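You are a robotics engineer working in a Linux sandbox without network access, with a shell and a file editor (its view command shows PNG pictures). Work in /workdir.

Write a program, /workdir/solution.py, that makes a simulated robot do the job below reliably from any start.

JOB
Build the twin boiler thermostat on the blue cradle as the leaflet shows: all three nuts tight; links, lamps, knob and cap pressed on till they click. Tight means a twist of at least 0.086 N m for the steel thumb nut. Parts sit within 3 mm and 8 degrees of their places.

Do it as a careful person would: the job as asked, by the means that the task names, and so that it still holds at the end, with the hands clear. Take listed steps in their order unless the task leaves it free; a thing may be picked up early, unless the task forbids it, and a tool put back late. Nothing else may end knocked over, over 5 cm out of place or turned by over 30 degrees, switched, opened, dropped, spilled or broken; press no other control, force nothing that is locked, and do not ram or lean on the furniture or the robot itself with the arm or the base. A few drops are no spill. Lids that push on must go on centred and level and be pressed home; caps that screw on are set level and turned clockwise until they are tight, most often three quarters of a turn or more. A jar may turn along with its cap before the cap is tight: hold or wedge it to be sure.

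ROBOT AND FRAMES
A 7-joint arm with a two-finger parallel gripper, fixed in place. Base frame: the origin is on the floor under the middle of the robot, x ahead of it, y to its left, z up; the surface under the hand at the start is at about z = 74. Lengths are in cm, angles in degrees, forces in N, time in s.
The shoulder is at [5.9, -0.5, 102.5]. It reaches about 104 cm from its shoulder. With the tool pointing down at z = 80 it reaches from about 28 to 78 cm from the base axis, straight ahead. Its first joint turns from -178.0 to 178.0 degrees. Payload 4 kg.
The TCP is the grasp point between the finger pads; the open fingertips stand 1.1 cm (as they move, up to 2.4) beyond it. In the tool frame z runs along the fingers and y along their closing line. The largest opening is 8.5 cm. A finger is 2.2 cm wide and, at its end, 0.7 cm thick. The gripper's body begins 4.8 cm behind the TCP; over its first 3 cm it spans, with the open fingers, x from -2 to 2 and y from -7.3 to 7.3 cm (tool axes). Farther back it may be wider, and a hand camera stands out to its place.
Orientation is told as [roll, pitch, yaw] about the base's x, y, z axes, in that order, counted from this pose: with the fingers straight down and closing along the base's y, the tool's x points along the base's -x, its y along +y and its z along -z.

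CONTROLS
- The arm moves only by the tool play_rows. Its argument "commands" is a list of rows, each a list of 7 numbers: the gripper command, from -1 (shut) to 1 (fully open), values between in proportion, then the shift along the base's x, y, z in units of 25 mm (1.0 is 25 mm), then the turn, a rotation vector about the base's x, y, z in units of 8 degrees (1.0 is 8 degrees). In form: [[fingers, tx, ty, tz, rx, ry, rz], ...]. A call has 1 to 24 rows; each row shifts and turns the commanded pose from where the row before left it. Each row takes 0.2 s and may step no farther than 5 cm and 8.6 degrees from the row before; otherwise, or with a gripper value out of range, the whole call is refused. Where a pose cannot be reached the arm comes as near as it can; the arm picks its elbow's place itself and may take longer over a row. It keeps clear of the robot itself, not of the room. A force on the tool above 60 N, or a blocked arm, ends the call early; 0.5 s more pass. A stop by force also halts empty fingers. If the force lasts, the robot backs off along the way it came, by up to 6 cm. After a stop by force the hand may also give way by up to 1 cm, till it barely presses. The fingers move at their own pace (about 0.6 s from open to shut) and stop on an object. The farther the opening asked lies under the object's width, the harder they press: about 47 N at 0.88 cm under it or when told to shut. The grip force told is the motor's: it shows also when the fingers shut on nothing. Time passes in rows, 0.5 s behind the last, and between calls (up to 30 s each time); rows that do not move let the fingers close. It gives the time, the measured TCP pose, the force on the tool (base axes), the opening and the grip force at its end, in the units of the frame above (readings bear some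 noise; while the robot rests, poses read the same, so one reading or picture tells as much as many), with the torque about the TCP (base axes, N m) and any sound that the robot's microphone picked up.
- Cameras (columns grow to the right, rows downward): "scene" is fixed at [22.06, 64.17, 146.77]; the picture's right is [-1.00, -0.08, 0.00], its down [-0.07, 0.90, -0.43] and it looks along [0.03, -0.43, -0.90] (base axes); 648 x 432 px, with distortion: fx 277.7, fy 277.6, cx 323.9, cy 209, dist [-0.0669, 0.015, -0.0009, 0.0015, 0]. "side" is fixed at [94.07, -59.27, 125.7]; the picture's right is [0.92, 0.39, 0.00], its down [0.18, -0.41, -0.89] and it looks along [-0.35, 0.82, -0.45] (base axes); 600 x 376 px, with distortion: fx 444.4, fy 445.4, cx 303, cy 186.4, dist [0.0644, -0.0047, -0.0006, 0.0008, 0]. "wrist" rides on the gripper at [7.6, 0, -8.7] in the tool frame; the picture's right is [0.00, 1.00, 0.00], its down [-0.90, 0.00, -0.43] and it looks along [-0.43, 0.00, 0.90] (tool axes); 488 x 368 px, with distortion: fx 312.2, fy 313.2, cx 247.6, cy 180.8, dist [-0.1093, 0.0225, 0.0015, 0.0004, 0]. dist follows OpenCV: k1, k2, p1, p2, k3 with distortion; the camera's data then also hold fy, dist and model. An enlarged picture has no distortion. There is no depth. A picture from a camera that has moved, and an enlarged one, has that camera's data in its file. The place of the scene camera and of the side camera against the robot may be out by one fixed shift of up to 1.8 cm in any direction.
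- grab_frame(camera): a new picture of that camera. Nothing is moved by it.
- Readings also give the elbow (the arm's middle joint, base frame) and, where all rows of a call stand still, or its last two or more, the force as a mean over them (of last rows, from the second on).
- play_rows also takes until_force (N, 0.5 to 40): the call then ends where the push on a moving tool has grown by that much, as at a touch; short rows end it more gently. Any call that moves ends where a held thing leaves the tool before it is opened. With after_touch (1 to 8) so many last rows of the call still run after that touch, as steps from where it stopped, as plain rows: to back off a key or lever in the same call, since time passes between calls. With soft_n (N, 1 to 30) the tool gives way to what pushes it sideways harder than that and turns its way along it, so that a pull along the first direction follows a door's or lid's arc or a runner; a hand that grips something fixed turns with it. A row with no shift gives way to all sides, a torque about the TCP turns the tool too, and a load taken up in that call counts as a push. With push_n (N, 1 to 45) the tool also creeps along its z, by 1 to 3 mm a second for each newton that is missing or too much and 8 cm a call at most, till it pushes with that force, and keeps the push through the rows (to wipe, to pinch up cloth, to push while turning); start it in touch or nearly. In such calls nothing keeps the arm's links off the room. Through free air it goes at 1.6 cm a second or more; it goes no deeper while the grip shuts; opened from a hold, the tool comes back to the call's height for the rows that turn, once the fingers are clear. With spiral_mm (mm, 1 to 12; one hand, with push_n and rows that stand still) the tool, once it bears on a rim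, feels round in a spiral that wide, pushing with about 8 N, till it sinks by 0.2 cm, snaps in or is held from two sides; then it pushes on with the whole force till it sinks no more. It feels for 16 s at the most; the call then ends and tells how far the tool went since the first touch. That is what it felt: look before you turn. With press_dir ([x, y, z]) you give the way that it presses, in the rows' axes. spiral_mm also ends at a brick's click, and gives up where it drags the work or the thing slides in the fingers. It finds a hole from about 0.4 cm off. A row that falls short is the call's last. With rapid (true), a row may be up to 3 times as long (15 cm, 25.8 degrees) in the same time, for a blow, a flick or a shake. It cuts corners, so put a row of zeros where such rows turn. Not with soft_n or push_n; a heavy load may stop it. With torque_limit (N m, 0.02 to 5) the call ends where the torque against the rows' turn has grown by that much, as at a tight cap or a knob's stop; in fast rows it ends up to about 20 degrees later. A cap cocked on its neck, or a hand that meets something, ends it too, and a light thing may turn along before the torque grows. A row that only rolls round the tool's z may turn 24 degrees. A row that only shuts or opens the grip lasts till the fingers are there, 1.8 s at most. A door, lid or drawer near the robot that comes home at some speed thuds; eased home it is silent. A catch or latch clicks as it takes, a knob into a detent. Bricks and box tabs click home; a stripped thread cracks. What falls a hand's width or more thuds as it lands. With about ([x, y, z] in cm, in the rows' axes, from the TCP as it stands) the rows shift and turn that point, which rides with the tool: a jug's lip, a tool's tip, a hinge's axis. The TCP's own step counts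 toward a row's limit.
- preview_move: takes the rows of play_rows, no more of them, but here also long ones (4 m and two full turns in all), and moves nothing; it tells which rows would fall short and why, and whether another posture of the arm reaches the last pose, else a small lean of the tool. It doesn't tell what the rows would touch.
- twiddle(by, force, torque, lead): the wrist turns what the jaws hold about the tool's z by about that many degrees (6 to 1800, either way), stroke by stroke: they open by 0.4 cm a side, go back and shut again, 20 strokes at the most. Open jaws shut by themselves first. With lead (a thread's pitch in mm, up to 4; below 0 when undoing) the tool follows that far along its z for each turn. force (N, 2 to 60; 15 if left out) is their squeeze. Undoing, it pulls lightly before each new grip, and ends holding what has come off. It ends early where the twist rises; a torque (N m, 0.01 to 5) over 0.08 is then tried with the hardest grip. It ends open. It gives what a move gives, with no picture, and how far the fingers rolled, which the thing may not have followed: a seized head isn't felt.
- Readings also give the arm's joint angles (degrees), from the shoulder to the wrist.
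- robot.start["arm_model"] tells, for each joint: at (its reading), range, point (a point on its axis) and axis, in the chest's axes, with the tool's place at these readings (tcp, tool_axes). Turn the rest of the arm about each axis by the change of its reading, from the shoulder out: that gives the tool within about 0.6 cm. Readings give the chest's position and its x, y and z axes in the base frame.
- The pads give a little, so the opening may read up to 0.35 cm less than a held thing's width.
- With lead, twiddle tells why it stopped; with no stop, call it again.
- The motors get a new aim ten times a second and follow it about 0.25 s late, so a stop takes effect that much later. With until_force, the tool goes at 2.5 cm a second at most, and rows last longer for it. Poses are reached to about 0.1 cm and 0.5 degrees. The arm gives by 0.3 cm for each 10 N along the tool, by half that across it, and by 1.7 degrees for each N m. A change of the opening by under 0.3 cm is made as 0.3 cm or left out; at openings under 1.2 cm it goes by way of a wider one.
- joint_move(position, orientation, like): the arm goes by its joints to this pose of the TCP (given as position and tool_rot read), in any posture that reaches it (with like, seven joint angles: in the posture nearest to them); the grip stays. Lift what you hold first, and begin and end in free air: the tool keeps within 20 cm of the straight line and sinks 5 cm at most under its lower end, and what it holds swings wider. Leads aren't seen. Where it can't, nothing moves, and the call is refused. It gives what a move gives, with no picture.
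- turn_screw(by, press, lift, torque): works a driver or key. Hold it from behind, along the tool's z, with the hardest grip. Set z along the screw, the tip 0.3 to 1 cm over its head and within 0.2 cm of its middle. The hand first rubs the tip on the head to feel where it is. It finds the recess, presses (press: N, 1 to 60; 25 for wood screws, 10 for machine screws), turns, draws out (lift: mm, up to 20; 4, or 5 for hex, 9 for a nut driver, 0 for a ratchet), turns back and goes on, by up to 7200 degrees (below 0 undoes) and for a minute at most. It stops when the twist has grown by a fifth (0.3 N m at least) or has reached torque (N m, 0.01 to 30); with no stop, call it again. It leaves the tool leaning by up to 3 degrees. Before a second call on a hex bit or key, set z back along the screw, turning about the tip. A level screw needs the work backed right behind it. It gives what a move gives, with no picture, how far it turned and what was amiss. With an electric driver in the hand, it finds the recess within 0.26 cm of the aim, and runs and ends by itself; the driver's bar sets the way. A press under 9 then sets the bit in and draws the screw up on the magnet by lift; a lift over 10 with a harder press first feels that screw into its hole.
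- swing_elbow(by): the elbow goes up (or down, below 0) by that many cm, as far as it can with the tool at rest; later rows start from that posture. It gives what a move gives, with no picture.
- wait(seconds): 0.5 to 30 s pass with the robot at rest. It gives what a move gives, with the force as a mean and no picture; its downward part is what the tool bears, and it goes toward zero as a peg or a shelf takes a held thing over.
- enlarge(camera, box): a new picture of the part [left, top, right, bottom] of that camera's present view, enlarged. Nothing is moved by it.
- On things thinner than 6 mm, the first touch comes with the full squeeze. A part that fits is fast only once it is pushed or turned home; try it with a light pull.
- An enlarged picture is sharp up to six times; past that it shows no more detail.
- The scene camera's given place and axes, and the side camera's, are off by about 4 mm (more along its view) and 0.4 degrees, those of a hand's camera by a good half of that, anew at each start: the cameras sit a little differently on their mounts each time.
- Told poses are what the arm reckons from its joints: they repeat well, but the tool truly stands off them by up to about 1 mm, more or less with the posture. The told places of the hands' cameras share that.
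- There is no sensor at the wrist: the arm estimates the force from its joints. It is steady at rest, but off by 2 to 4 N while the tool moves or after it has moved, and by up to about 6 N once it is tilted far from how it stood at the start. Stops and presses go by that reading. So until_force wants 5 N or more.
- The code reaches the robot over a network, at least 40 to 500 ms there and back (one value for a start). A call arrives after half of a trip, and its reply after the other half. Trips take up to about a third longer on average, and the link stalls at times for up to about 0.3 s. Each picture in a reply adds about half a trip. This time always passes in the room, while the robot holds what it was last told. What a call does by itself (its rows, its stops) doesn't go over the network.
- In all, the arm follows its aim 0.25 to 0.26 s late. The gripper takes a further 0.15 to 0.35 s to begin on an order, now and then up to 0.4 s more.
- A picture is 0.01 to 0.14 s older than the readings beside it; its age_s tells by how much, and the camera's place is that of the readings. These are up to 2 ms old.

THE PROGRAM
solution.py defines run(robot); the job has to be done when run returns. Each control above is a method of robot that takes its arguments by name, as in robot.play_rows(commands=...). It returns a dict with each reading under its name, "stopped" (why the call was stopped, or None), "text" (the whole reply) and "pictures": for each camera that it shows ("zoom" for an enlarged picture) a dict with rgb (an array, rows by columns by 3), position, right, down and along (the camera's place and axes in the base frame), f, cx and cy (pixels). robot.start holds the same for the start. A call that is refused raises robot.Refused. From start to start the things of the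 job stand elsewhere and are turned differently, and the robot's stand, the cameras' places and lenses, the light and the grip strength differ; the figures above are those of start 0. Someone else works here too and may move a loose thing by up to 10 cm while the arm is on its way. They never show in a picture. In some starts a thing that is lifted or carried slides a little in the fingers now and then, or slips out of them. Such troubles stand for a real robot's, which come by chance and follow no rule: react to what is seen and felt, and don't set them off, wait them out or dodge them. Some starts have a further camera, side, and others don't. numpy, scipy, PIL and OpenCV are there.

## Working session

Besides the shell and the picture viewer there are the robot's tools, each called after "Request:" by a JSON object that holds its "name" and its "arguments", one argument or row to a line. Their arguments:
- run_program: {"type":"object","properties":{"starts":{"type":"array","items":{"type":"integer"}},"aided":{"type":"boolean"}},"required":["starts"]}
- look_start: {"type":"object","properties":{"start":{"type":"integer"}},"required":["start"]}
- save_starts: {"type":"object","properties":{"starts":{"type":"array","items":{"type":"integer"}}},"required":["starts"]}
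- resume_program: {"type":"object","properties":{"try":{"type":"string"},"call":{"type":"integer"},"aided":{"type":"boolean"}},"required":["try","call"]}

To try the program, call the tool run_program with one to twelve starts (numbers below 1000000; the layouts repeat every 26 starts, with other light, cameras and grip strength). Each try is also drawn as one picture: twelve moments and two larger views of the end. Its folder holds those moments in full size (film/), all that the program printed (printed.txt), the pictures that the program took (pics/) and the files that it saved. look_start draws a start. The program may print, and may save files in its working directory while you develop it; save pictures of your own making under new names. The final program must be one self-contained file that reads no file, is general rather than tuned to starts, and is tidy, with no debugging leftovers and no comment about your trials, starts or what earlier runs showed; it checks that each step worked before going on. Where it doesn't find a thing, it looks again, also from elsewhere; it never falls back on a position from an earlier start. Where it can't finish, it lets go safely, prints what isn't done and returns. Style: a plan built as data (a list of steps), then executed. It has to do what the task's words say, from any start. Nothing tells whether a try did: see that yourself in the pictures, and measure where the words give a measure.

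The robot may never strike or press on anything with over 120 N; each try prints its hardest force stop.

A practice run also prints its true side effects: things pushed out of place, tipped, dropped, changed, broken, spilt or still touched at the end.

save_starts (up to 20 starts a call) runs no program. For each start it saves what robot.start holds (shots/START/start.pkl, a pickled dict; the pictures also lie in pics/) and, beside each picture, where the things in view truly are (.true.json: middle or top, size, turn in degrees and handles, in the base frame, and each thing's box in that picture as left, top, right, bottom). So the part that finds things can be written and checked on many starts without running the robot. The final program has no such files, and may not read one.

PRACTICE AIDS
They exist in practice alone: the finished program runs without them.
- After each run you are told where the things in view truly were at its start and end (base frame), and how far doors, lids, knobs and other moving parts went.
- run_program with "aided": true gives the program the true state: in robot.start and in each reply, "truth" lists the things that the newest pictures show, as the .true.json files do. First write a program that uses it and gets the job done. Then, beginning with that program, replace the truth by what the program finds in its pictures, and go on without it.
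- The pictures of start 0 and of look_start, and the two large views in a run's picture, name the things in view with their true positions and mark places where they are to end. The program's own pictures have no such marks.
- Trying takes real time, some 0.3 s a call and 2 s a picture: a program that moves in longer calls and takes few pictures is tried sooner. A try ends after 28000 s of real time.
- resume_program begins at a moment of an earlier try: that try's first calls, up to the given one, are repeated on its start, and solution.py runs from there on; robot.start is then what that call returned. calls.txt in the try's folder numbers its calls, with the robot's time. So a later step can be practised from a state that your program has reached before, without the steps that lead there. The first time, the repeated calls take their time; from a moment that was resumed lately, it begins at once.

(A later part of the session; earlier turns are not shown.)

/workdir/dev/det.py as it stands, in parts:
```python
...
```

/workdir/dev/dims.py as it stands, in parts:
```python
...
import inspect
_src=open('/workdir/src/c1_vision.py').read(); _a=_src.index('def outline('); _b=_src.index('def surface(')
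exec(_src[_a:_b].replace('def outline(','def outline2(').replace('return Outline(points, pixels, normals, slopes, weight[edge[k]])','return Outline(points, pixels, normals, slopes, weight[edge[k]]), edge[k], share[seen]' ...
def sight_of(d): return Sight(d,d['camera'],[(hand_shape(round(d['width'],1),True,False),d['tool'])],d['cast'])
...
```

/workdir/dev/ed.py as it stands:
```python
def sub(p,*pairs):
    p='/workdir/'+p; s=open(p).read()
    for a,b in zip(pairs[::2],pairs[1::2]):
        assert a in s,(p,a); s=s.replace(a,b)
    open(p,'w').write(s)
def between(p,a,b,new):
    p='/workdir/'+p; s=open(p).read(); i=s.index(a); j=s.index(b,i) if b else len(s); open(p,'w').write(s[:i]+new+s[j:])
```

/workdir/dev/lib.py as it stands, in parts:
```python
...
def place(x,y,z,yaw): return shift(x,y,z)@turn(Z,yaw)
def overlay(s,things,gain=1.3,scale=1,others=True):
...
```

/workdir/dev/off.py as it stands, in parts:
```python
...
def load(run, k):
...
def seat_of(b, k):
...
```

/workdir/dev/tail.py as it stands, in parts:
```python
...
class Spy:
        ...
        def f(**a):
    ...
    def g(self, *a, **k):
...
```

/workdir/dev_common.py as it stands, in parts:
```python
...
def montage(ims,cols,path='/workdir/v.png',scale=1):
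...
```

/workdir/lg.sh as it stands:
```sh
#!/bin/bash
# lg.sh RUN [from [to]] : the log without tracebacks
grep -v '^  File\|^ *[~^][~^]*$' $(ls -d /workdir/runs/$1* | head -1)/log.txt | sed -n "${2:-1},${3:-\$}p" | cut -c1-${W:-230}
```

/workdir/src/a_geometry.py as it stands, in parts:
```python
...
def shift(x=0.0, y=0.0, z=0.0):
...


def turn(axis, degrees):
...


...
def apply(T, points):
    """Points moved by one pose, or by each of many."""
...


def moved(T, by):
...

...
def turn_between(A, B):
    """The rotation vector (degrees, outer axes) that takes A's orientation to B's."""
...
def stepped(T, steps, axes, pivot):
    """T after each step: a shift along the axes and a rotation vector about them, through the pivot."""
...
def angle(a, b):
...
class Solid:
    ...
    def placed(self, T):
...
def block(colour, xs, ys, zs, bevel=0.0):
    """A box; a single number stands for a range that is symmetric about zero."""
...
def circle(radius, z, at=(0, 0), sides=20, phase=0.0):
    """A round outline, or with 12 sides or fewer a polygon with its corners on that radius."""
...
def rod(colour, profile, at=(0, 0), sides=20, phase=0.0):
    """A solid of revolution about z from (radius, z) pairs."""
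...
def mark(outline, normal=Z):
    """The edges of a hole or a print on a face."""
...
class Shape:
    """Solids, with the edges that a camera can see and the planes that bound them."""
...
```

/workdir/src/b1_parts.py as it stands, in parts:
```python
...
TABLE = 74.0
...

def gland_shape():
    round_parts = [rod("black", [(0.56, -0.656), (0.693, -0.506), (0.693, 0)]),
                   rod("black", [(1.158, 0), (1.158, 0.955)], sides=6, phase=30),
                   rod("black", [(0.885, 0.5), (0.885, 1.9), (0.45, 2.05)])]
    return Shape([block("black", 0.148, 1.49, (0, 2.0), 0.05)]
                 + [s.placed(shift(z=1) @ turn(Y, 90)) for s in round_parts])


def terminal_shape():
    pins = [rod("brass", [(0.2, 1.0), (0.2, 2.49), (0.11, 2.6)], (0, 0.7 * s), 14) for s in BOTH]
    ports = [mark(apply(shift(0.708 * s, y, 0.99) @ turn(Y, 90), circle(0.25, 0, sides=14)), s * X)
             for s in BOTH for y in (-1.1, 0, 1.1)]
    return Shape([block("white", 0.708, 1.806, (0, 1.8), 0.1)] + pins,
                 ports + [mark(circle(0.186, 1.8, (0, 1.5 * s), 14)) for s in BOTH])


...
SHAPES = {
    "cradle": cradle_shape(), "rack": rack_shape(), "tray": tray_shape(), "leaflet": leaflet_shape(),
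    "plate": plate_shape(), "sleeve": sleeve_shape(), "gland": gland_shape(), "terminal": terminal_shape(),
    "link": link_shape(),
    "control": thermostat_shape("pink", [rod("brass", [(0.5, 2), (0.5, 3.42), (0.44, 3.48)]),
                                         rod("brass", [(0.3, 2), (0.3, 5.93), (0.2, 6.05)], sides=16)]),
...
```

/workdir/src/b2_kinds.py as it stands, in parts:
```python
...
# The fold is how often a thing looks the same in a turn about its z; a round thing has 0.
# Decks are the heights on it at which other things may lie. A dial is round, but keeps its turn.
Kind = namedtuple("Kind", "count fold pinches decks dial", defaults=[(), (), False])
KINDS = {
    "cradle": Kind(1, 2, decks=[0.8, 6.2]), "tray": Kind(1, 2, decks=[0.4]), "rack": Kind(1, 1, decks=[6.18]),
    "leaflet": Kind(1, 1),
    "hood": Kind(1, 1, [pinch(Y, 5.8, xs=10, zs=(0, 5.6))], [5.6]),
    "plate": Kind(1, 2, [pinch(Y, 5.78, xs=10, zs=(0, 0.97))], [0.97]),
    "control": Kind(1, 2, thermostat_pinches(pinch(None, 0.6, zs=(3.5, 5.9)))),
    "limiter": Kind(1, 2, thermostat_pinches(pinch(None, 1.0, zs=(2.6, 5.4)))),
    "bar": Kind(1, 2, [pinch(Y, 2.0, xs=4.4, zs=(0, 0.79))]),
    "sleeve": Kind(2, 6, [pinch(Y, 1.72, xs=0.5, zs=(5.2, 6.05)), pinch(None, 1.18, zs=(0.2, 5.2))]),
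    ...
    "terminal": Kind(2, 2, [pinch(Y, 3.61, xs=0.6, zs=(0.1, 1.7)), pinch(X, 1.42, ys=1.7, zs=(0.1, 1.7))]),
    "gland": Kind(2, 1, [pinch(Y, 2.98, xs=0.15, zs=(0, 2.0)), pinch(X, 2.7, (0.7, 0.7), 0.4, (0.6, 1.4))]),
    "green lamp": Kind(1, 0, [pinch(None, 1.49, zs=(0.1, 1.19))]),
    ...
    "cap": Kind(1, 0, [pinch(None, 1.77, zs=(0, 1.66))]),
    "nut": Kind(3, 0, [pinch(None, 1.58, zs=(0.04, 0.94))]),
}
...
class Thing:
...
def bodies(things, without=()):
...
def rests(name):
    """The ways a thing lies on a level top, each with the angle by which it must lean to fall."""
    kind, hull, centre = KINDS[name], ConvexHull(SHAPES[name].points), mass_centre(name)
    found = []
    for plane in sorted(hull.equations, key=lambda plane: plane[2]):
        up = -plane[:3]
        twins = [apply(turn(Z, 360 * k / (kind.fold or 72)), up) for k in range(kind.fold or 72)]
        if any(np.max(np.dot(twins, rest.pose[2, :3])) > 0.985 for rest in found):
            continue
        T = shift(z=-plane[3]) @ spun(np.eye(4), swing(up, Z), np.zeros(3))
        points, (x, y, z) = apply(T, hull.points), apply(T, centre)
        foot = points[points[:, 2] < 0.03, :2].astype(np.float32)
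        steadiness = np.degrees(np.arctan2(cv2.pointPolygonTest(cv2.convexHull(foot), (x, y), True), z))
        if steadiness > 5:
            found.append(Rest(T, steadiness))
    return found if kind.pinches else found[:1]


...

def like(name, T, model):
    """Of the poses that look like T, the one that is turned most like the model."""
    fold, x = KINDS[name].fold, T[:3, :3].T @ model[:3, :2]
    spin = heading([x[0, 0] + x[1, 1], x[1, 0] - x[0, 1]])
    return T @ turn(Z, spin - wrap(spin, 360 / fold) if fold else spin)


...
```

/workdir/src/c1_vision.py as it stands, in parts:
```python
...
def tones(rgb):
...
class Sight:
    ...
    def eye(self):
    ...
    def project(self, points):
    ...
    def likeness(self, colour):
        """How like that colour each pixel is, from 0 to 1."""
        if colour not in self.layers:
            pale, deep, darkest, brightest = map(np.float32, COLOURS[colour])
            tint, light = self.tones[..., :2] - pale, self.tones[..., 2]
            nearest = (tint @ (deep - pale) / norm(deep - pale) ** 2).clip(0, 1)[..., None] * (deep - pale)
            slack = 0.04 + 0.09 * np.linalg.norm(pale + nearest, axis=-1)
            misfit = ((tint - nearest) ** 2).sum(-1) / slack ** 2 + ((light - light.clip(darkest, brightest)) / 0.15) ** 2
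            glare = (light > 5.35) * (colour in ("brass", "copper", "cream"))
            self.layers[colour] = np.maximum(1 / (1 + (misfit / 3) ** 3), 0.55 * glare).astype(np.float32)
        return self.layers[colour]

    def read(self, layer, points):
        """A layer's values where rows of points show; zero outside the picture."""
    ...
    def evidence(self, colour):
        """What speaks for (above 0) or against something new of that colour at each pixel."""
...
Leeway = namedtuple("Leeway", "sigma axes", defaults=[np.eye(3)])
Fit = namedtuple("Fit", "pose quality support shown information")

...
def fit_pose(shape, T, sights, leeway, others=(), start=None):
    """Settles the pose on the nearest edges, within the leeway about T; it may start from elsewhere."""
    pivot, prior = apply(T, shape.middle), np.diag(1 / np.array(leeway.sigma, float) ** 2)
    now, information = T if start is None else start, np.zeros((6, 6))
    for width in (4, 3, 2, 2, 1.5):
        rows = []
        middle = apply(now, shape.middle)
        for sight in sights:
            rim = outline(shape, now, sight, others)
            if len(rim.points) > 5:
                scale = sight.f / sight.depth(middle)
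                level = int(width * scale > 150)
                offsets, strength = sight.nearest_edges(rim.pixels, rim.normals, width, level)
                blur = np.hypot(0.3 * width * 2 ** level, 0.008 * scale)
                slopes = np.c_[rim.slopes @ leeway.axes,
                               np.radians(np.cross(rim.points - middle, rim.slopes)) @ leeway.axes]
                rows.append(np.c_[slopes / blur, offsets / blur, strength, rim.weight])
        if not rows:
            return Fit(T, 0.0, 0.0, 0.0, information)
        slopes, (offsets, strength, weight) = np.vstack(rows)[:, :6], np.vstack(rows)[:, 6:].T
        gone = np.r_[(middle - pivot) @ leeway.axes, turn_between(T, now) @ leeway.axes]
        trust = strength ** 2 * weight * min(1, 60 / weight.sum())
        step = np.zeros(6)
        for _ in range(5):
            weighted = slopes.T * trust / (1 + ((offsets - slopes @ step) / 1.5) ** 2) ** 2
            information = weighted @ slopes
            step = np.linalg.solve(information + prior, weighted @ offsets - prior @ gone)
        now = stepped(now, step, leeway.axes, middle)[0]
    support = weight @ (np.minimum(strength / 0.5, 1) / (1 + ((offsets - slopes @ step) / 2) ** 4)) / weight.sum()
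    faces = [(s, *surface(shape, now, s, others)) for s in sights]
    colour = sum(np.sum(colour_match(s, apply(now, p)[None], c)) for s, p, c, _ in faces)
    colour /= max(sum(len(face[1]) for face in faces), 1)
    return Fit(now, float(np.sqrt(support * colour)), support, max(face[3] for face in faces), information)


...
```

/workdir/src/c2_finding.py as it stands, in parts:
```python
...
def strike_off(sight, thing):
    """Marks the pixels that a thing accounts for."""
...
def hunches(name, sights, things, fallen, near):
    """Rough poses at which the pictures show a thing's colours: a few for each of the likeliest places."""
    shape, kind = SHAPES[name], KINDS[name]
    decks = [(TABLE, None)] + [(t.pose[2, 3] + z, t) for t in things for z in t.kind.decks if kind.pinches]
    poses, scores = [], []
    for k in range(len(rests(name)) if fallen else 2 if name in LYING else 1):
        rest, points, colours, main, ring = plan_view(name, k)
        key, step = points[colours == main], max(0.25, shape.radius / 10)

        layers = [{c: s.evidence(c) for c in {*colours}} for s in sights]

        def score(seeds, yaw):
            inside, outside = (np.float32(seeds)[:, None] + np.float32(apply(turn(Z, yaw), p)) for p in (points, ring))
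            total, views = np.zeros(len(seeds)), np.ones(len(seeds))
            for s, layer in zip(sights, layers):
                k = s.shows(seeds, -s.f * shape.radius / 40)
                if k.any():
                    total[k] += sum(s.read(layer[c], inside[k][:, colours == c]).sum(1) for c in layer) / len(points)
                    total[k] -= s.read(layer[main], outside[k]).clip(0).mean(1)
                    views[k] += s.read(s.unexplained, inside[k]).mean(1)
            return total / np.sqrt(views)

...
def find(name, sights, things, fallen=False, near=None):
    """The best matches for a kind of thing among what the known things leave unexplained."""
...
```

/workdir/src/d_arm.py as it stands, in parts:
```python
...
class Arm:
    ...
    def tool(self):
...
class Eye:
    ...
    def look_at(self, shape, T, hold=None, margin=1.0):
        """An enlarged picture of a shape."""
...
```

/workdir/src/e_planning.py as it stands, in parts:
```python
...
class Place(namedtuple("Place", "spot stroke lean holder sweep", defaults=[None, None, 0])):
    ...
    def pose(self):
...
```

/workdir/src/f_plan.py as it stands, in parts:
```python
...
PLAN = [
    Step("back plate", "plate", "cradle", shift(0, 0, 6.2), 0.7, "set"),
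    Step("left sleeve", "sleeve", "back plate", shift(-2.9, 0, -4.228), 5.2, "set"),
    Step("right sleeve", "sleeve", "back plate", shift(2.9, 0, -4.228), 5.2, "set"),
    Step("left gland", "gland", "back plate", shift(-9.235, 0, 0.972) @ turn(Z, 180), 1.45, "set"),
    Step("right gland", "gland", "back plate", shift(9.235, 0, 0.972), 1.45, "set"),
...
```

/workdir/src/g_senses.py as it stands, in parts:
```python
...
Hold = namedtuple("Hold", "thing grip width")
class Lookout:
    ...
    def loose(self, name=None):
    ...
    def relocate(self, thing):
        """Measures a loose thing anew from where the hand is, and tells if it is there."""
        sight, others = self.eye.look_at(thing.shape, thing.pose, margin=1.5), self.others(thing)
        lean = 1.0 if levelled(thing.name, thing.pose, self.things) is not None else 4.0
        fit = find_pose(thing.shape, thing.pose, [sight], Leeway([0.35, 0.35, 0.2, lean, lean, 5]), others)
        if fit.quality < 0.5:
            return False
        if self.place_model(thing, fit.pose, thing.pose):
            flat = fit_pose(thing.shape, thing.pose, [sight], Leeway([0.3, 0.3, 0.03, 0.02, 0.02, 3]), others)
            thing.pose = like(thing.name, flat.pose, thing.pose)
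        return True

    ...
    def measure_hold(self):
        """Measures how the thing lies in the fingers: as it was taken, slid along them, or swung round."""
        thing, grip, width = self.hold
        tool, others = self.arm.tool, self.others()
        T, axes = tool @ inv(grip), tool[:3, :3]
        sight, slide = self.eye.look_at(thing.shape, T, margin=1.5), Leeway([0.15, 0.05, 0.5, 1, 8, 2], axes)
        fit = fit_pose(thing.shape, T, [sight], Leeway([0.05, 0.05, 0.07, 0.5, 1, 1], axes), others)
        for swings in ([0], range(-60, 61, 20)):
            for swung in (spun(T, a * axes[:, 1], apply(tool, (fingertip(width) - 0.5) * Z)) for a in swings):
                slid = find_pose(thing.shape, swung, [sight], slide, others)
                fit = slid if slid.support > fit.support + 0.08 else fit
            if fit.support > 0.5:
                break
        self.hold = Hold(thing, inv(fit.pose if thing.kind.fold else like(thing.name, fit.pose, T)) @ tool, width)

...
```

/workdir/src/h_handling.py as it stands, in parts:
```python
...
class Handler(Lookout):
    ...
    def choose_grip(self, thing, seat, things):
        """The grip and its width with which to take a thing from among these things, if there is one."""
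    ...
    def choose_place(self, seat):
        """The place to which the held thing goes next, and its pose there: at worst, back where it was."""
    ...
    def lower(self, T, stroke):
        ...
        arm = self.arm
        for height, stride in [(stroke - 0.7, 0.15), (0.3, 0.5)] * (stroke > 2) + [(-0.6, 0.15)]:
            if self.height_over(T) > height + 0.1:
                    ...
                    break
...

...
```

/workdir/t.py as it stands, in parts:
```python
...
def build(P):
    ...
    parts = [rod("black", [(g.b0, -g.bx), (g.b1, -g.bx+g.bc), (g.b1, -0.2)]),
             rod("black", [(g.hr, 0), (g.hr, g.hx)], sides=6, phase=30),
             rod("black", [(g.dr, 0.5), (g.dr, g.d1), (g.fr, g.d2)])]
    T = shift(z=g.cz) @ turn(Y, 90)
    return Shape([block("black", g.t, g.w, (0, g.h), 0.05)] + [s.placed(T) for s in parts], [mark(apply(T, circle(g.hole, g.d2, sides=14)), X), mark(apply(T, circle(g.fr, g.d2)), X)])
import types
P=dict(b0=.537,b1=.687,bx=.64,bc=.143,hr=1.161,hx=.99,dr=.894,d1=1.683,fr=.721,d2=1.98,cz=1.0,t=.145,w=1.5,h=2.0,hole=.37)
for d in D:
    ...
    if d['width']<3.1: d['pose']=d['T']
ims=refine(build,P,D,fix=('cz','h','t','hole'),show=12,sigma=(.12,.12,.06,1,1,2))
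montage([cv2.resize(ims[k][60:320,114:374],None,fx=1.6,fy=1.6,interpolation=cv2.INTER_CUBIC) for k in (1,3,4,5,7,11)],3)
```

View /workdir/v.png

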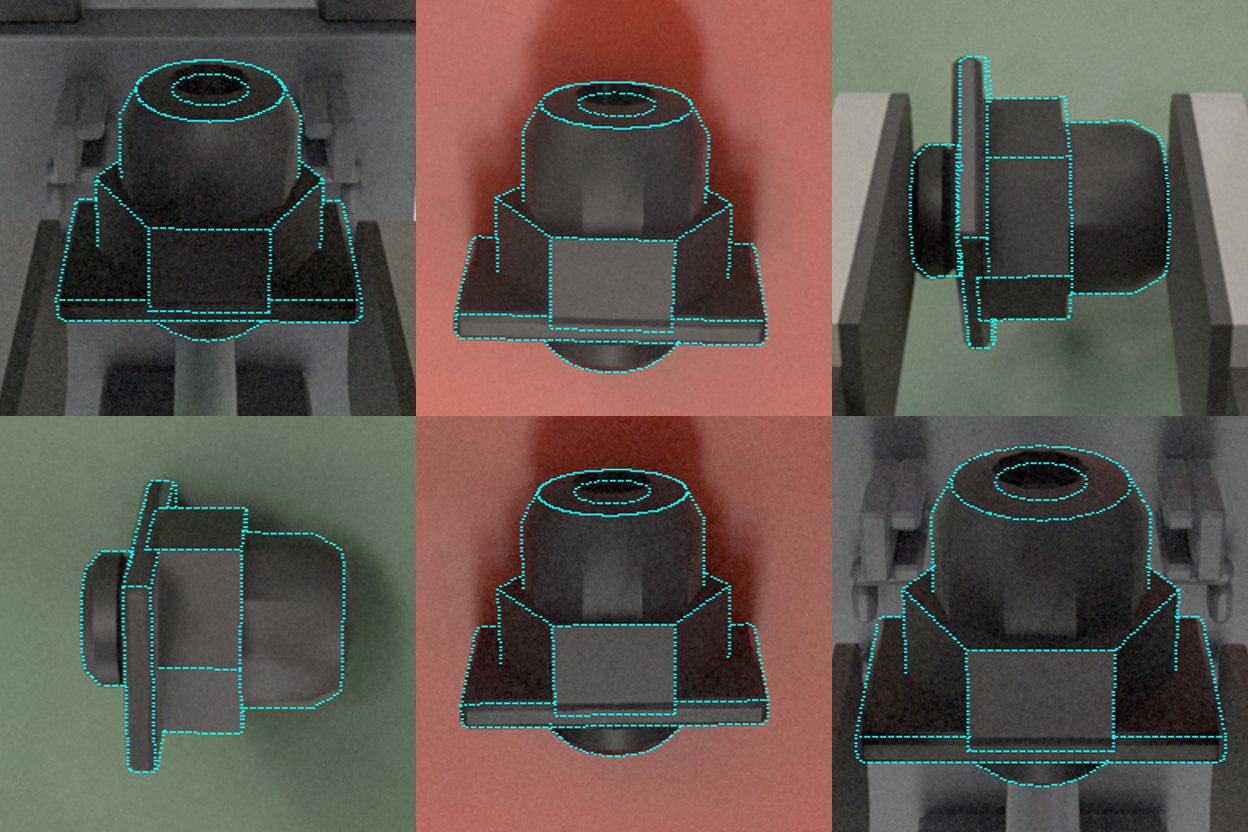

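```bash
cd /workdir; python3 - <<'EOF'
s=open('t.py').read()
s=s.replace("(g.fr, g.d2)])]","(g.fr, g.d2), (g.hole, g.d3)])]").replace("circle(g.hole, g.d2, sides=14)), X), mark(apply(T, circle(g.fr, g.d2)), X)]","circle(g.hole, g.d3, sides=14)), X)]").replace("[(g.hr, 0), (g.hr, g.hx)]","[(g.hr, g.t), (g.hr, g.hx)]")
s=s.replace("hole=.37)","hole=.38,d3=2.06)").replace("hx=.99","hx=.94").replace("d2=1.98","d2=1.93").replace("bx=.64","bx=.67").replace(",'hole')",")")
open('t.py','w').write(s)
EOF
python3 t.py
```

```text
32 pics med 0.39 b0=0.534 b1=0.688 bx=0.666 bc=0.147 hr=1.163 hx=0.952 dr=0.895 d1=1.642 fr=0.743 d2=1.932 w=1.493 hole=0.379 d3=2.052 dz [-0.02  0.01 -0.09  0.02 -0.01 -0.01  0.02  0.01  0.02 -0.06 -0.    0.01 -0.01 -0.01 -0.01  0.02 -0.02 -0.04 -0.02 -0.02 -0.01  0.02  0.   -0.08  0.02  0.01 -0.06 -0.03
 -0.   -0.04 -0.01 -0.05]
```

View /workdir/v.png

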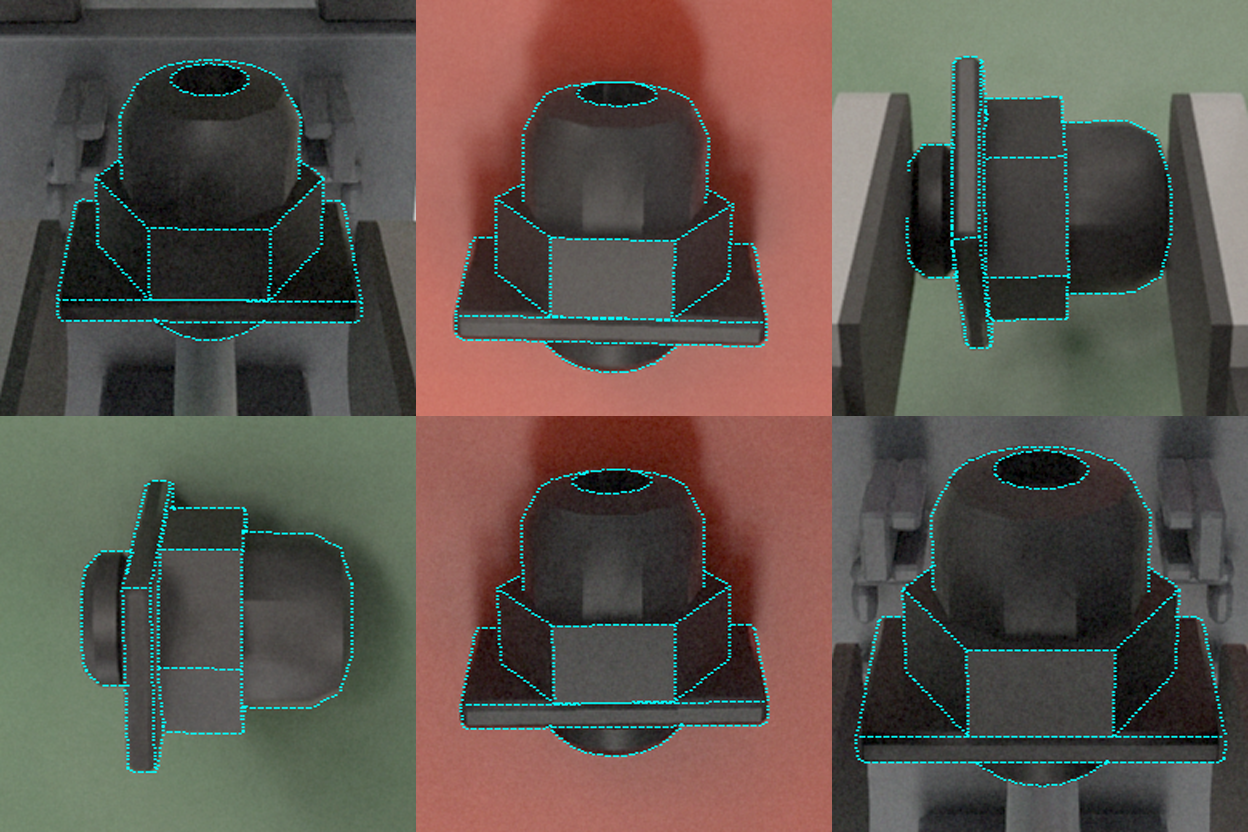

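```bash
cd /workdir; cat > t.py <<'EOF'
exec(open('dev/ed.py').read())
between('src/b1_parts.py', 'def gland_shape', 'def terminal_shape', '''def gland_shape():
    round_parts = [rod("black", [(0.534, -0.666), (0.688, -0.52), (0.688, 0)]),
                   rod("black", [(1.163, 0), (1.163, 0.952)], sides=6, phase=30),
                   rod("black", [(0.895, 0.5), (0.895, 1.642), (0.743, 1.932), (0.38, 2.052)])]
    level = shift(z=1) @ turn(Y, 90)
    return Shape([block("black", 0.145, 1.493, (0, 2.0), 0.05)] + [s.placed(level) for s in round_parts],
                 [mark(apply(level, circle(0.38, 2.052, sides=14)), X)])


''')
sub('src/c1_vision.py',
'''    """Settles the pose on the nearest edges, within the leeway about T; it may start from elsewhere."""
    pivot, prior = apply(T, shape.middle), np.diag(1 / np.array(leeway.sigma, float) ** 2)
    now, information = T if start is None else start, np.zeros((6, 6))
''', '''    """Settles the pose on the nearest edges, within the leeway about T; it may start from elsewhere.

    The shape may show a little larger or smaller than it is, which makes a seventh unknown.
    """
    pivot, prior = apply(T, shape.middle), np.diag(1 / np.r_[leeway.sigma, 0.02 / shape.radius] ** 2)
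    now = T if start is None else start
''',
'''                slopes = np.c_[rim.slopes @ leeway.axes,
                               np.radians(np.cross(rim.points - middle, rim.slopes)) @ leeway.axes]
''', '''                arms = rim.points - middle
                slopes = np.c_[rim.slopes @ leeway.axes, np.radians(np.cross(arms, rim.slopes)) @ leeway.axes,
                               (arms * rim.slopes).sum(1)]
''',
'return Fit(T, 0.0, 0.0, 0.0, information)', 'return Fit(T, 0.0, 0.0, 0.0)',
'np.vstack(rows)[:, :6], np.vstack(rows)[:, 6:].T', 'np.vstack(rows)[:, :7], np.vstack(rows)[:, 7:].T',
'turn_between(T, now) @ leeway.axes]', 'turn_between(T, now) @ leeway.axes, 0]',
'step = np.zeros(6)', 'step = np.zeros(7)',
'''            information = weighted @ slopes
            step = np.linalg.solve(information + prior,''', '''            step = np.linalg.solve(weighted @ slopes + prior,''',
'stepped(now, step, leeway.axes, middle)', 'stepped(now, step[:6], leeway.axes, middle)',
'max(face[3] for face in faces), information)', 'max(face[3] for face in faces))',
'"pose quality support shown information"', '"pose quality support shown"')
sub('src/g_senses.py',
'''        sight, slide = self.eye.look_at(thing.shape, T, margin=1.5), Leeway([0.15, 0.05, 0.5, 1, 8, 2], axes)
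        fit = fit_pose(thing.shape, T, [sight], Leeway([0.05, 0.05, 0.07, 0.5, 1, 1], axes), others)
''', '''        sideways = 0.03 + 0.4 * max(abs(tool[2, 0]), abs((thing.pose @ grip)[2, 0]))
        sight, slide = self.eye.look_at(thing.shape, T, margin=1.5), Leeway([sideways, 0.05, 0.5, 1, 8, 2], axes)
        fit = fit_pose(thing.shape, T, [sight], Leeway([0.05, 0.05, 0.07, 0.5, 1, 1], axes), others)
''')
sub('src/h_handling.py', '* (stroke > 2) +', '* bool(stroke > 2) +')
EOF
python3 t.py; grep -n "information" src/*.py
cat > t.py <<'EOF'
from dev.dims import *
S=pickle.load(open('runs/021_start6/stock109.pkl','rb'))
sights=[sight_of(d) for d in S['sights']]
things=[Thing(n,T) for n,T,_ in S['things']]
for t,s in itertools.product(things,sights): strike_off(s,t)
ims=[]
for s in sights:
    im=overlay(s,bodies(things)); u,v=s.project(np.array([48.1,10.1,75.3])).astype(int); cv2.circle(im,(u,v),25,(0,0,255)); ims.append(im)
for s in sights: ims.append(cv2.cvtColor(((s.evidence('black')+.35)*255).astype(np.uint8),cv2.COLOR_GRAY2BGR))
montage(ims,3)
EOF
python3 t.py
```

```text
(no output)
```

View /workdir/v.png

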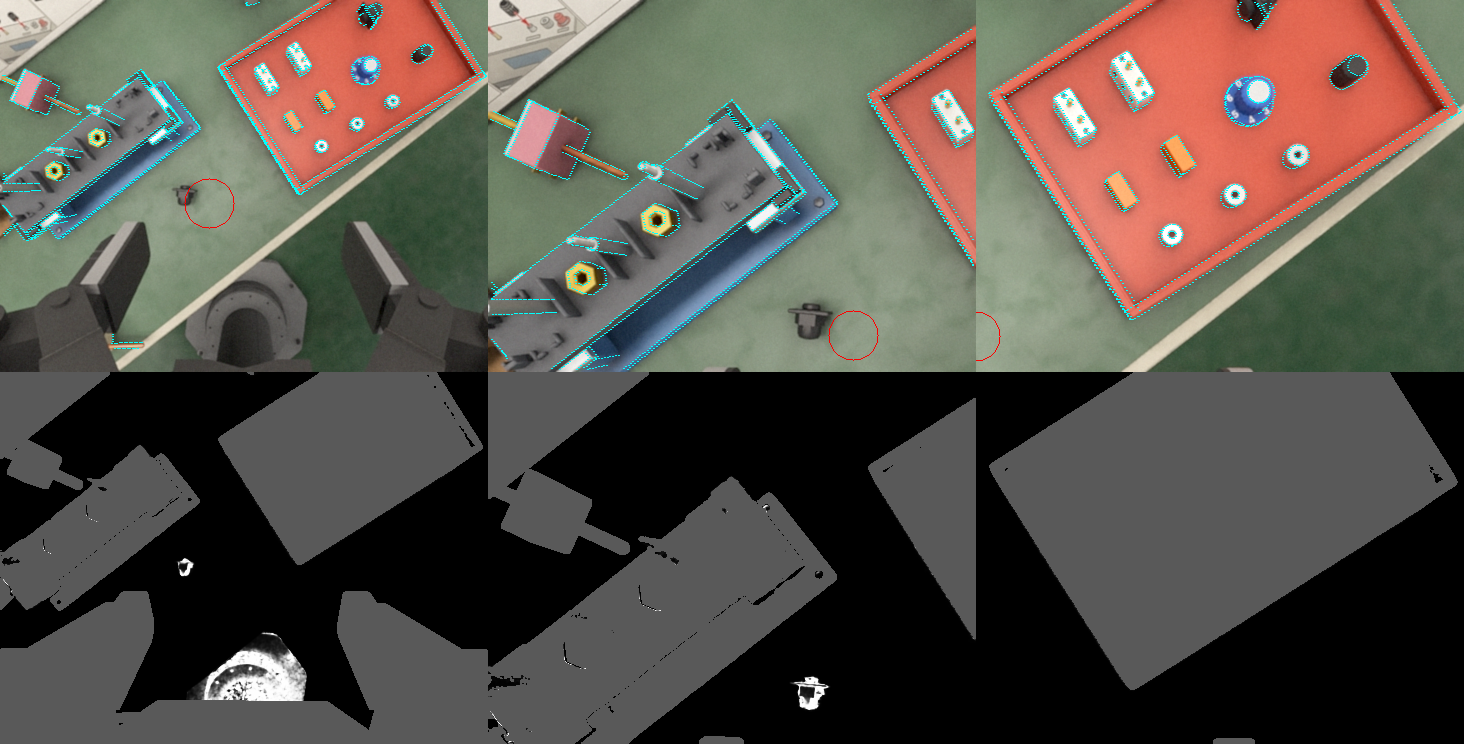

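```bash
cd /workdir; W=150 ./lg.sh 021_start6 > /tmp/l.txt; sed -n 267,320p /tmp/l.txt | grep -v "play [0-9]*  t.*w [0-9.]* 0\.[0-9]" | head -50; cat det.py
```

```text
> do left gland (369s)
> survey (369s)
find gland (False,) [0.16, 0.13, 0.13] [42.63 -3.45 75.04] [-0. -0.  1.]
find gland (True,) [0.37, 0.36, 0.29] [48.92 13.54 75.35] [-0.32  0.95  0.  ]
find gland (True,) [0.29, 0.26, 0.26] [-2.74 97.35 75.25] [-0.31  0.95 -0.  ]
stock: dropped [] missing ['gland']
> carry gland (406s)
> take gland (406s)
> examine gland (406s)
find gland (np.True_,) [0.55, 0.42, 0.37] [48.78 13.51 74.88] [ 0.01  0.   -1.  ]
f035 gland q0.70 s0.70 v0.99 [ 0.04  0.13 -0.02  0.19 -1.37  0.22]
f036 gland q0.65 s0.60 v0.98 [-0.01 -0.01 -0.01  0.   -0.    0.24]
#264 play 6 {'until_force': 9} t402 [48.86, 11.91, 76.84] e [ 0.06 -0.04  0.01] F [1.0, 0.1, -1.0] w 3.69 0.1 j3 -30 
#265 play 2  t404 [48.85, 11.91, 76.85] e [ 0.07 -0.04  0.  ] F [1.1, 0.3, -1.0] w 2.72 40.7 j3 -30 
#266 play 4  t405 [48.84, 11.9, 78.43] e [ 0.08 -0.03 -0.08] F [1.1, -0.5, -1.8] w 2.72 40.6 j3 -30 
> bring (423s)
#267 play 24  t411 [48.58, 9.82, 85.22] e [ 0.32 -1.51 -6.87] F [1.4, -1.6, -0.5] w 2.72 41.2 j3 -73 
#268 play 9  t414 [48.88, 8.25, 78.32] e [0.02 0.06 0.03] F [0.5, 0.9, -1.2] w 2.72 40.7 j3 -81 
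f037 gland q0.66 s0.55 v0.99 [ 0.06 -0.03  0.06  0.67  0.11 -0.81]
f038 gland q0.68 s0.59 v0.99 [ 0.07 -0.04  0.05  1.7   0.25 -0.53]
#270 play 1  t415 [48.94, 8.29, 78.04] e [-0.02 -0.06 -0.  ] F [0.5, 0.7, -2.1] w 2.72 40.9 j3 -80 
#271 play 2  t416 [48.95, 8.27, 77.2] e [-0.03 -0.04 -0.01] F [0.9, 1.9, -2.9] w 2.72 40.6 j3 -80 
#272 play 7 {'until_force': 7} t418 [48.93, 8.23, 76.85] e [ 0.    0.02 -0.62] F [1.6, 1.3, -2.0] w 2.72 40.8 j3 -79 stopped in row 7: TOUCH
= lower 0.01
> take gland (438s)
f039 gland q0.74 s0.68 v0.98 [ 0.02 -0.15  0.06 -0.13 -1.02  0.88]
f040 gland q0.72 s0.64 v0.99 [-0.03 -0.03  0.   -0.   -0.   -0.58]
#278 play 5 {'until_force': 9} t428 [48.78, 10.02, 77.41] e [-0.07 -0.05  0.03] F [2.0, -1.4, -0.3] w 3.69 0.1 j3 -66 
#279 play 2  t430 [48.79, 10.02, 77.45] e [-0.08 -0.05 -0.01] F [2.1, -1.0, 0.0] w 2.72 48.7 j3 -66 
#280 play 4  t431 [48.78, 9.92, 78.97] e [-0.07  0.05 -0.03] F [1.7, -0.6, -1.1] w 2.72 49.1 j3 -66 
> bring (446s)
f041 gland q0.69 s0.60 v0.98 [ 0.05 -0.02  0.01 -0.41 -0.11 -0.11]
f042 gland q0.69 s0.61 v0.98 [ 0.07 -0.01 -0.02 -0.99 -0.14 -0.45]
#282 play 1  t433 [48.74, 10.24, 78.69] e [ 0.03 -0.1  -0.03] F [1.4, -0.3, -0.9] w 2.72 49.6 j3 -66 
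#283 play 2  t434 [48.78, 10.1, 77.79] e [-0.01  0.04  0.02] F [1.9, -0.6, -0.6] w 2.72 49.5 j3 -66 
#284 play 7 {'until_force': 7} t436 [48.81, 10.11, 77.43] e [-0.04  0.01 -0.55] F [0.9, -0.9, -0.1] w 2.72 49.0 j3 -65 stopped in row 6: TOUCH
= lower -0.03
> take gland (453s)
from dev.lib import *
def same(t,r):
    if norm(t.middle-r.middle)>(1.5 if t.name in('leaflet',) else .9): return False
    k=t.kind.fold or 72
    return min(norm(turn_between(t.pose,r.pose@turn(Z,360*i/k))) for i in range(k))<(20 if t.name!='sleeve' else 35)
for n in map(int,sys.argv[1:]):
    S=survey(n,('wide','tile')); things=[]; R=refs(n); t=time.time(); out=[]
    for name,kind in KINDS.items():
        line=[]
        for i in range(kind.count):
            M=find(name,S,things)
            if not M: line.append('NONE'); break
            g=Thing(name,M[0].pose); ok=lambda f:any(same(Thing(name,f.pose),r) for r in R if r.name==name)
            line.append(('%d' if ok(M[0]) else 'BAD%d')%(100*M[0].quality))
            for f in [f for f in M[1:] if not ok(f)][:1]: line[-1]+=('~' if norm(Thing(name,f.pose).middle-g.middle)<1.2 else 'x')+'%d'%(100*f.quality)
            things.append(g)
            for s in S: strike_off(s,g)
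        out.append(name[:5]+' '+','.join(line))
    print(n,round(time.time()-t),'s',' | '.join(out),flush=True)
    pickle.dump([(t.name,t.pose) for t in things],open(f'/tmp/things{n}.pkl','wb'))
```

```bash
cd /workdir; cat > dev/flip_t.py <<'EOF'
"""Offline: every kind in every rest -> how many takes to the seat?"""
exec(open('/workdir/dev/off.py').read())
import time
def scene(k, run='021_start6'):
    b = load(run, 1)
    for s in PLAN[1:k]:
        t = b.loose(s.part)[0]; t.pose = b.built[s.holder].pose @ s.seat; t.built_in = True; b.built[s.label] = t
    return b
def play(b, k, th, verbose=False):
    seat = seat_of(b, k); out = []
    for n in range(6):
        g, w = b.choose_grip(th, seat, b.things)
        if g is None: return out + ['NOGRIP']
        b.hold = Hold(th, g, w); place, T = b.choose_place(seat); b.hold = None
        out.append('%.1f:%d>%d%s' % (w, angle((th.pose @ g)[:3, 2], -Z), angle((T @ g)[:3, 2], -Z), 'S' if place is seat else 'R' if place.holder else '(%d)' % angle(T[:3, 2], Z)))
        if place is seat: return out
        th.pose = T
    return out + ['LOOP']
if __name__ == '__main__':
    for k in map(int, sys.argv[1:]):
        name = PLAN[k].part
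        for r in rests(name):
            for (x, y), yaw in (((44, 14), 20), ((45, 45), 140)):
                b = scene(k); th = b.loose(name)[0]; T = turn(Z, yaw) @ r.pose; th.pose = moved(T, [x, y, TABLE] - apply(T, th.shape.middle) * [1, 1, 0])
                t = time.time(); print(name, r.pose[2, :3], 'st%.0f' % r.steadiness, *play(b, k, th), '%.0fs' % (time.time() - t), flush=True)
EOF
(python3 dev/flip_t.py 3 5 7 11 > /tmp/a.txt 2>&1 &  python3 dev/flip_t.py 12 16 18 19 > /tmp/b.txt 2>&1; wait); cat /tmp/a.txt /tmp/b.txt
```

```text
gland [0. 0. 1.] st14 3.0:0>0S 0s
gland [0. 0. 1.] st14 NOGRIP 0s
gland [0.87 0.5  0.  ] st9 NOGRIP 0s
gland [0.87 0.5  0.  ] st9 NOGRIP 0s
gland [-0.36  0.93  0.  ] st14 NOGRIP 0s
gland [-0.36  0.93  0.  ] st14 NOGRIP 0s
gland [-0.36 -0.93  0.  ] st14 2.7:62>29(179) 3.0:29>60(90) 3.0:0>0(90) 3.0:0>0(90) 3.0:0>0(90) 3.0:0>0(90) LOOP 3s
gland [-0.36 -0.93  0.  ] st14 NOGRIP 0s
gland [ 0.87 -0.5   0.  ] st9 NOGRIP 0s
gland [ 0.87 -0.5   0.  ] st9 NOGRIP 0s
gland [1. 0. 0.] st21 3.0:0>0(90) 3.0:0>0(90) 3.0:0>0(90) 3.0:0>0(90) 3.0:0>0(90) 3.0:0>0(90) LOOP 4s
gland [1. 0. 0.] st21 NOGRIP 0s
gland [-1.  0.  0.] st16 3.0:0>0(90) 3.0:0>0(90) 3.0:0>0(90) 3.0:0>0(90) 3.0:0>0(90) 3.0:0>0(90) LOOP 4s
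gland [-1.  0.  0.] st16 NOGRIP 0s
gland [ 0.01 -0.01 -1.  ] st14 3.0:45>45(90) 3.0:0>0(90) 3.0:0>0(90) 3.0:0>0(90) 3.0:0>0(90) 3.0:0>0(90) LOOP 3s
gland [ 0.01 -0.01 -1.  ] st14 3.0:0>0(179) 3.0:45>45(90) 3.0:0>0(90) 3.0:0>0(90) 3.0:0>0(90) 3.0:0>0(90) LOOP 2s
terminal [0. 0. 1.] st33 3.6:0>0S 0s
terminal [0. 0. 1.] st33 1.4:0>0(0) 3.6:0>0S 0s
terminal [-1.  0.  0.] st47 3.6:0>0(90) 3.6:30>59(0) 3.6:0>0S 1s
terminal [-1.  0.  0.] st47 NOGRIP 0s
terminal [0. 1. 0.] st19 1.4:45>45(0) 3.6:0>0S 0s
terminal [0. 1. 0.] st19 1.4:0>0(90) 1.4:45>45(0) 3.6:0>0S 1s
terminal [ 0.   -0.67 -0.75] st9 1.4:18>29(90) 1.4:45>45(0) 3.6:0>0S 1s
terminal [ 0.   -0.67 -0.75] st9 1.4:3>45(90) 1.4:45>45(0) 3.6:0>0S 1s
link [0. 0. 1.] st28 2.6:0>0S 0s
link [0. 0. 1.] st28 1.1:0>0S 0s
link [1. 0. 0.] st41 2.6:0>0(90) 2.6:45>45(0) 2.6:0>0S 1s
link [1. 0. 0.] st41 NOGRIP 0s
link [0. 1. 0.] st20 1.1:75>14S 0s
link [0. 1. 0.] st20 1.1:0>0(90) 1.1:45>45(0) 2.6:0>0S 1s
link [ 0.  0. -1.] st42 1.1:45>45(90) 1.1:0>0(90) 1.1:45>45(0) 2.6:0>0S 1s
link [ 0.  0. -1.] st42 1.1:0>0(180) 1.1:45>45(90) 1.1:0>0(90) 1.1:45>45(0) 2.6:0>0S 1s
bar [0. 0. 1.] st68 2.0:0>0S 0s
bar [0. 0. 1.] st68 NOGRIP 0s
bar [0. 1. 0.] st22 NOGRIP 0s
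bar [0. 1. 0.] st22 NOGRIP 0s
bar [1. 0. 0.] st5 NOGRIP 0s
bar [1. 0. 0.] st5 2.0:59>29S 0s
bar [ 0.  0. -1.] st68 NOGRIP 0s
bar [ 0.  0. -1.] st68 NOGRIP 0s
nut [0. 0. 1.] st64 1.6:0>0S 2s
nut [0. 0. 1.] st64 1.6:0>0S 2s
nut [-0.99  0.16 -0.  ] st9 NOGRIP 0s
nut [-0.99  0.16 -0.  ] st9 NOGRIP 0s
nut [ 0.  0. -1.] st50 NOGRIP 0s
nut [ 0.  0. -1.] st50 NOGRIP 0s
green lamp [0. 0. 1.] st15 1.5:0>0S 1s
green lamp [0. 0. 1.] st15 1.5:0>0S 0s
green lamp [0.99 0.16 0.  ] st9 NOGRIP 0s
green lamp [0.99 0.16 0.  ] st9 NOGRIP 0s
green lamp [ 0.  0. -1.] st26 NOGRIP 0s
green lamp [ 0.  0. -1.] st26 NOGRIP 0s
knob [0. 0. 1.] st61 2.4:0>0S 1s
knob [0. 0. 1.] st61 2.4:0>0S 1s
knob [-0.92  0.1  -0.37] st6 NOGRIP 1s
knob [-0.92  0.1  -0.37] st6 NOGRIP 1s
knob [ 0.    0.01 -1.  ] st46 NOGRIP 1s
knob [ 0.    0.01 -1.  ] st46 NOGRIP 1s
cap [0. 0. 1.] st37 1.8:0>0S 1s
cap [0. 0. 1.] st37 1.8:0>0S 1s
cap [-0.99  0.16 -0.  ] st9 NOGRIP 1s
cap [-0.99  0.16 -0.  ] st9 NOGRIP 0s
cap [ 0.  0. -1.] st44 NOGRIP 1s
cap [ 0.  0. -1.] st44 NOGRIP 1s
```

```bash
cd /workdir; cat > t.py <<'EOF'
exec(open('dev/ed.py').read())
sub('src/b2_kinds.py',
'''# Decks are the heights on it at which other things may lie. A dial is round, but keeps its turn.
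Kind = namedtuple("Kind", "count fold pinches decks dial", defaults=[(), (), False])
''', '''# Decks are the heights on it at which other things may lie. A dial is round, but keeps its turn.
# A reversible thing is the same upside down.
Kind = namedtuple("Kind", "count fold pinches decks dial reversible", defaults=[(), (), False, False])
''',
'zs=(0, 0.79))]),', 'zs=(0, 0.79))], reversible=True),',
'0.4, (0.6, 1.4))]),', '0.4, (0.6, 1.4))],\n                  reversible=True),',
'zs=(0.04, 0.94))]),', 'zs=(0.04, 0.94))], reversible=True),',
'''        if steadiness > 5:
''', '''        if steadiness > 5 and (up[2] > -0.1 or not kind.reversible):
''',
'''def like(name, T, model):
    """Of the poses that look like T, the one that is turned most like the model."""
''', '''def like(name, T, model):
    """Of the poses that look like T, the one that is turned most like the model."""
    if KINDS[name].reversible and T[2, 2] < -0.2:
        T = T @ shift(z=SHAPES[name].high[2]) @ turn(X, 180)
''')
sub('src/c1_vision.py',
'''            glare = (light > 5.35) * (colour in ("brass", "copper", "cream"))
''', '''            glare = (light > 5.35) * (colour in ("brass", "copper", "cream"))
            if colour == "black":
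                glare = (light < 4.9) & ((self.tones[..., :2] ** 2).sum(-1) < 0.01)
''')
sub('src/c2_finding.py',
'''        layers = [{c: s.evidence(c) for c in {*colours}} for s in sights]
''', '''        layers = [{c: s.evidence(c) for c in {*colours}} for s in sights]
        strange = [s.unexplained * (1 - s.likeness("bench")) for s in sights]
''',
'''            for s, layer in zip(sights, layers):
''', '''            for s, layer, odd in zip(sights, layers, strange):
''',
'''                    total[k] -= s.read(layer[main], outside[k]).clip(0).mean(1)
''', '''                    total[k] -= (0.7 * s.read(layer[main], outside[k]).clip(0) + 0.3 * s.read(odd, outside[k])).mean(1)
''', '''shape.radius / 10)

        layers''', '''shape.radius / 10)
        layers''')
sub('src/g_senses.py', 'if fit.quality < 0.5:\n            return False', 'if fit.quality < 0.45 or fit.support < 0.4:\n            return False')
EOF
python3 t.py; cat > dev/stock_t.py <<'EOF'
from dev.dims import *
# stock_t.py RUN/stockNNN name...
S=pickle.load(open(glob.glob('/workdir/runs/%s*.pkl'%sys.argv[1])[0],'rb'))
sights=[sight_of(d) for d in S['sights']]
things=[Thing(n,T) for n,T,_ in S['things']]
for t,s in itertools.product(things,sights): strike_off(s,t)
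for name in sys.argv[2:]:
    for fallen in (False,True):
        t=time.time(); M=find(name,sights,things,fallen)
        print(name,fallen,'%.0fs'%(time.time()-t),*['| %.2f %s %s'%(f.quality,apply(f.pose,SHAPES[name].middle).round(1),f.pose[2,:3].round(1)) for f in M[:4]])
EOF
for s in 109 137 174 202; do python3 -m dev.stock_t 021_start6/stock$s gland; done
```

```text
gland False 1s | 0.65 [48.8 13.5 75. ] [0. 0. 1.] | 0.47 [48.8 13.5 74.9] [-0. -0.  1.] | 0.46 [48.7 13.2 75.1] [ 0. -0.  1.] | 0.42 [49.  13.8 75. ] [-0. -0.  1.]
gland True 1s | 0.65 [48.8 13.5 75. ] [0. 0. 1.] | 0.51 [48.6 13.6 75.3] [-0.4 -0.9  0. ] | 0.45 [48.9 13.5 75.2] [-0.4  0.9 -0. ] | 0.43 [48.8 13.3 75.1] [-0.4  0.9  0. ]
gland False 1s | 0.63 [48.8 13.5 75.1] [0. 0. 1.] | 0.45 [48.7 13.6 74.8] [-0.  0.  1.] | 0.44 [49.2 13.3 75.1] [0. 0. 1.] | 0.38 [48.8 13.6 75.1] [-0. -0.  1.]
gland True 3s | 0.44 [48.6 13.2 75.3] [ 1.  0. -0.] | 0.35 [ 1.7 24.8 75.4] [ 1. -0. -0.] | 0.31 [ 2.4 25.6 75.3] [-1. -0. -0.] | 0.30 [-2.3 97.4 75.3] [-0.4 -0.9  0. ]
gland False 0s | 0.45 [29.9 41.7 75.1] [-0.  0.  1.] | 0.44 [29.7 41.5 75. ] [0. 0. 1.] | 0.43 [29.6 42.  75. ] [-0.  0.  1.] | 0.40 [29.4 41.9 75. ] [-0.  0.  1.]
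gland True 1s | 0.62 [29.6 42.  75.1] [-0.3  0.9  0. ] | 0.58 [29.5 42.1 75. ] [-0.4 -0.9 -0. ] | 0.57 [29.5 42.  75.2] [-0.4 -0.9  0. ] | 0.55 [29.5 42.1 75. ] [-0.4  0.9  0. ]
gland False 1s | 0.63 [48.8 13.5 74.9] [ 0. -0.  1.] | 0.38 [48.8 13.5 75. ] [-0.  0.  1.] | 0.31 [-15.1 101.6  75.1] [ 0. -0.  1.] | 0.23 [ 6.6 36.6 75. ] [ 0. -0.  1.]
gland True 3s | 0.43 [48.7 13.9 75.2] [-0.4 -0.9  0. ] | 0.43 [48.6 13.3 75.4] [ 1.  0. -0.] | 0.33 [ 5.1 30.2 75.4] [-1. -0.  0.] | 0.23 [ 3.7 25.2 75.4] [-1. -0.  0.]
```

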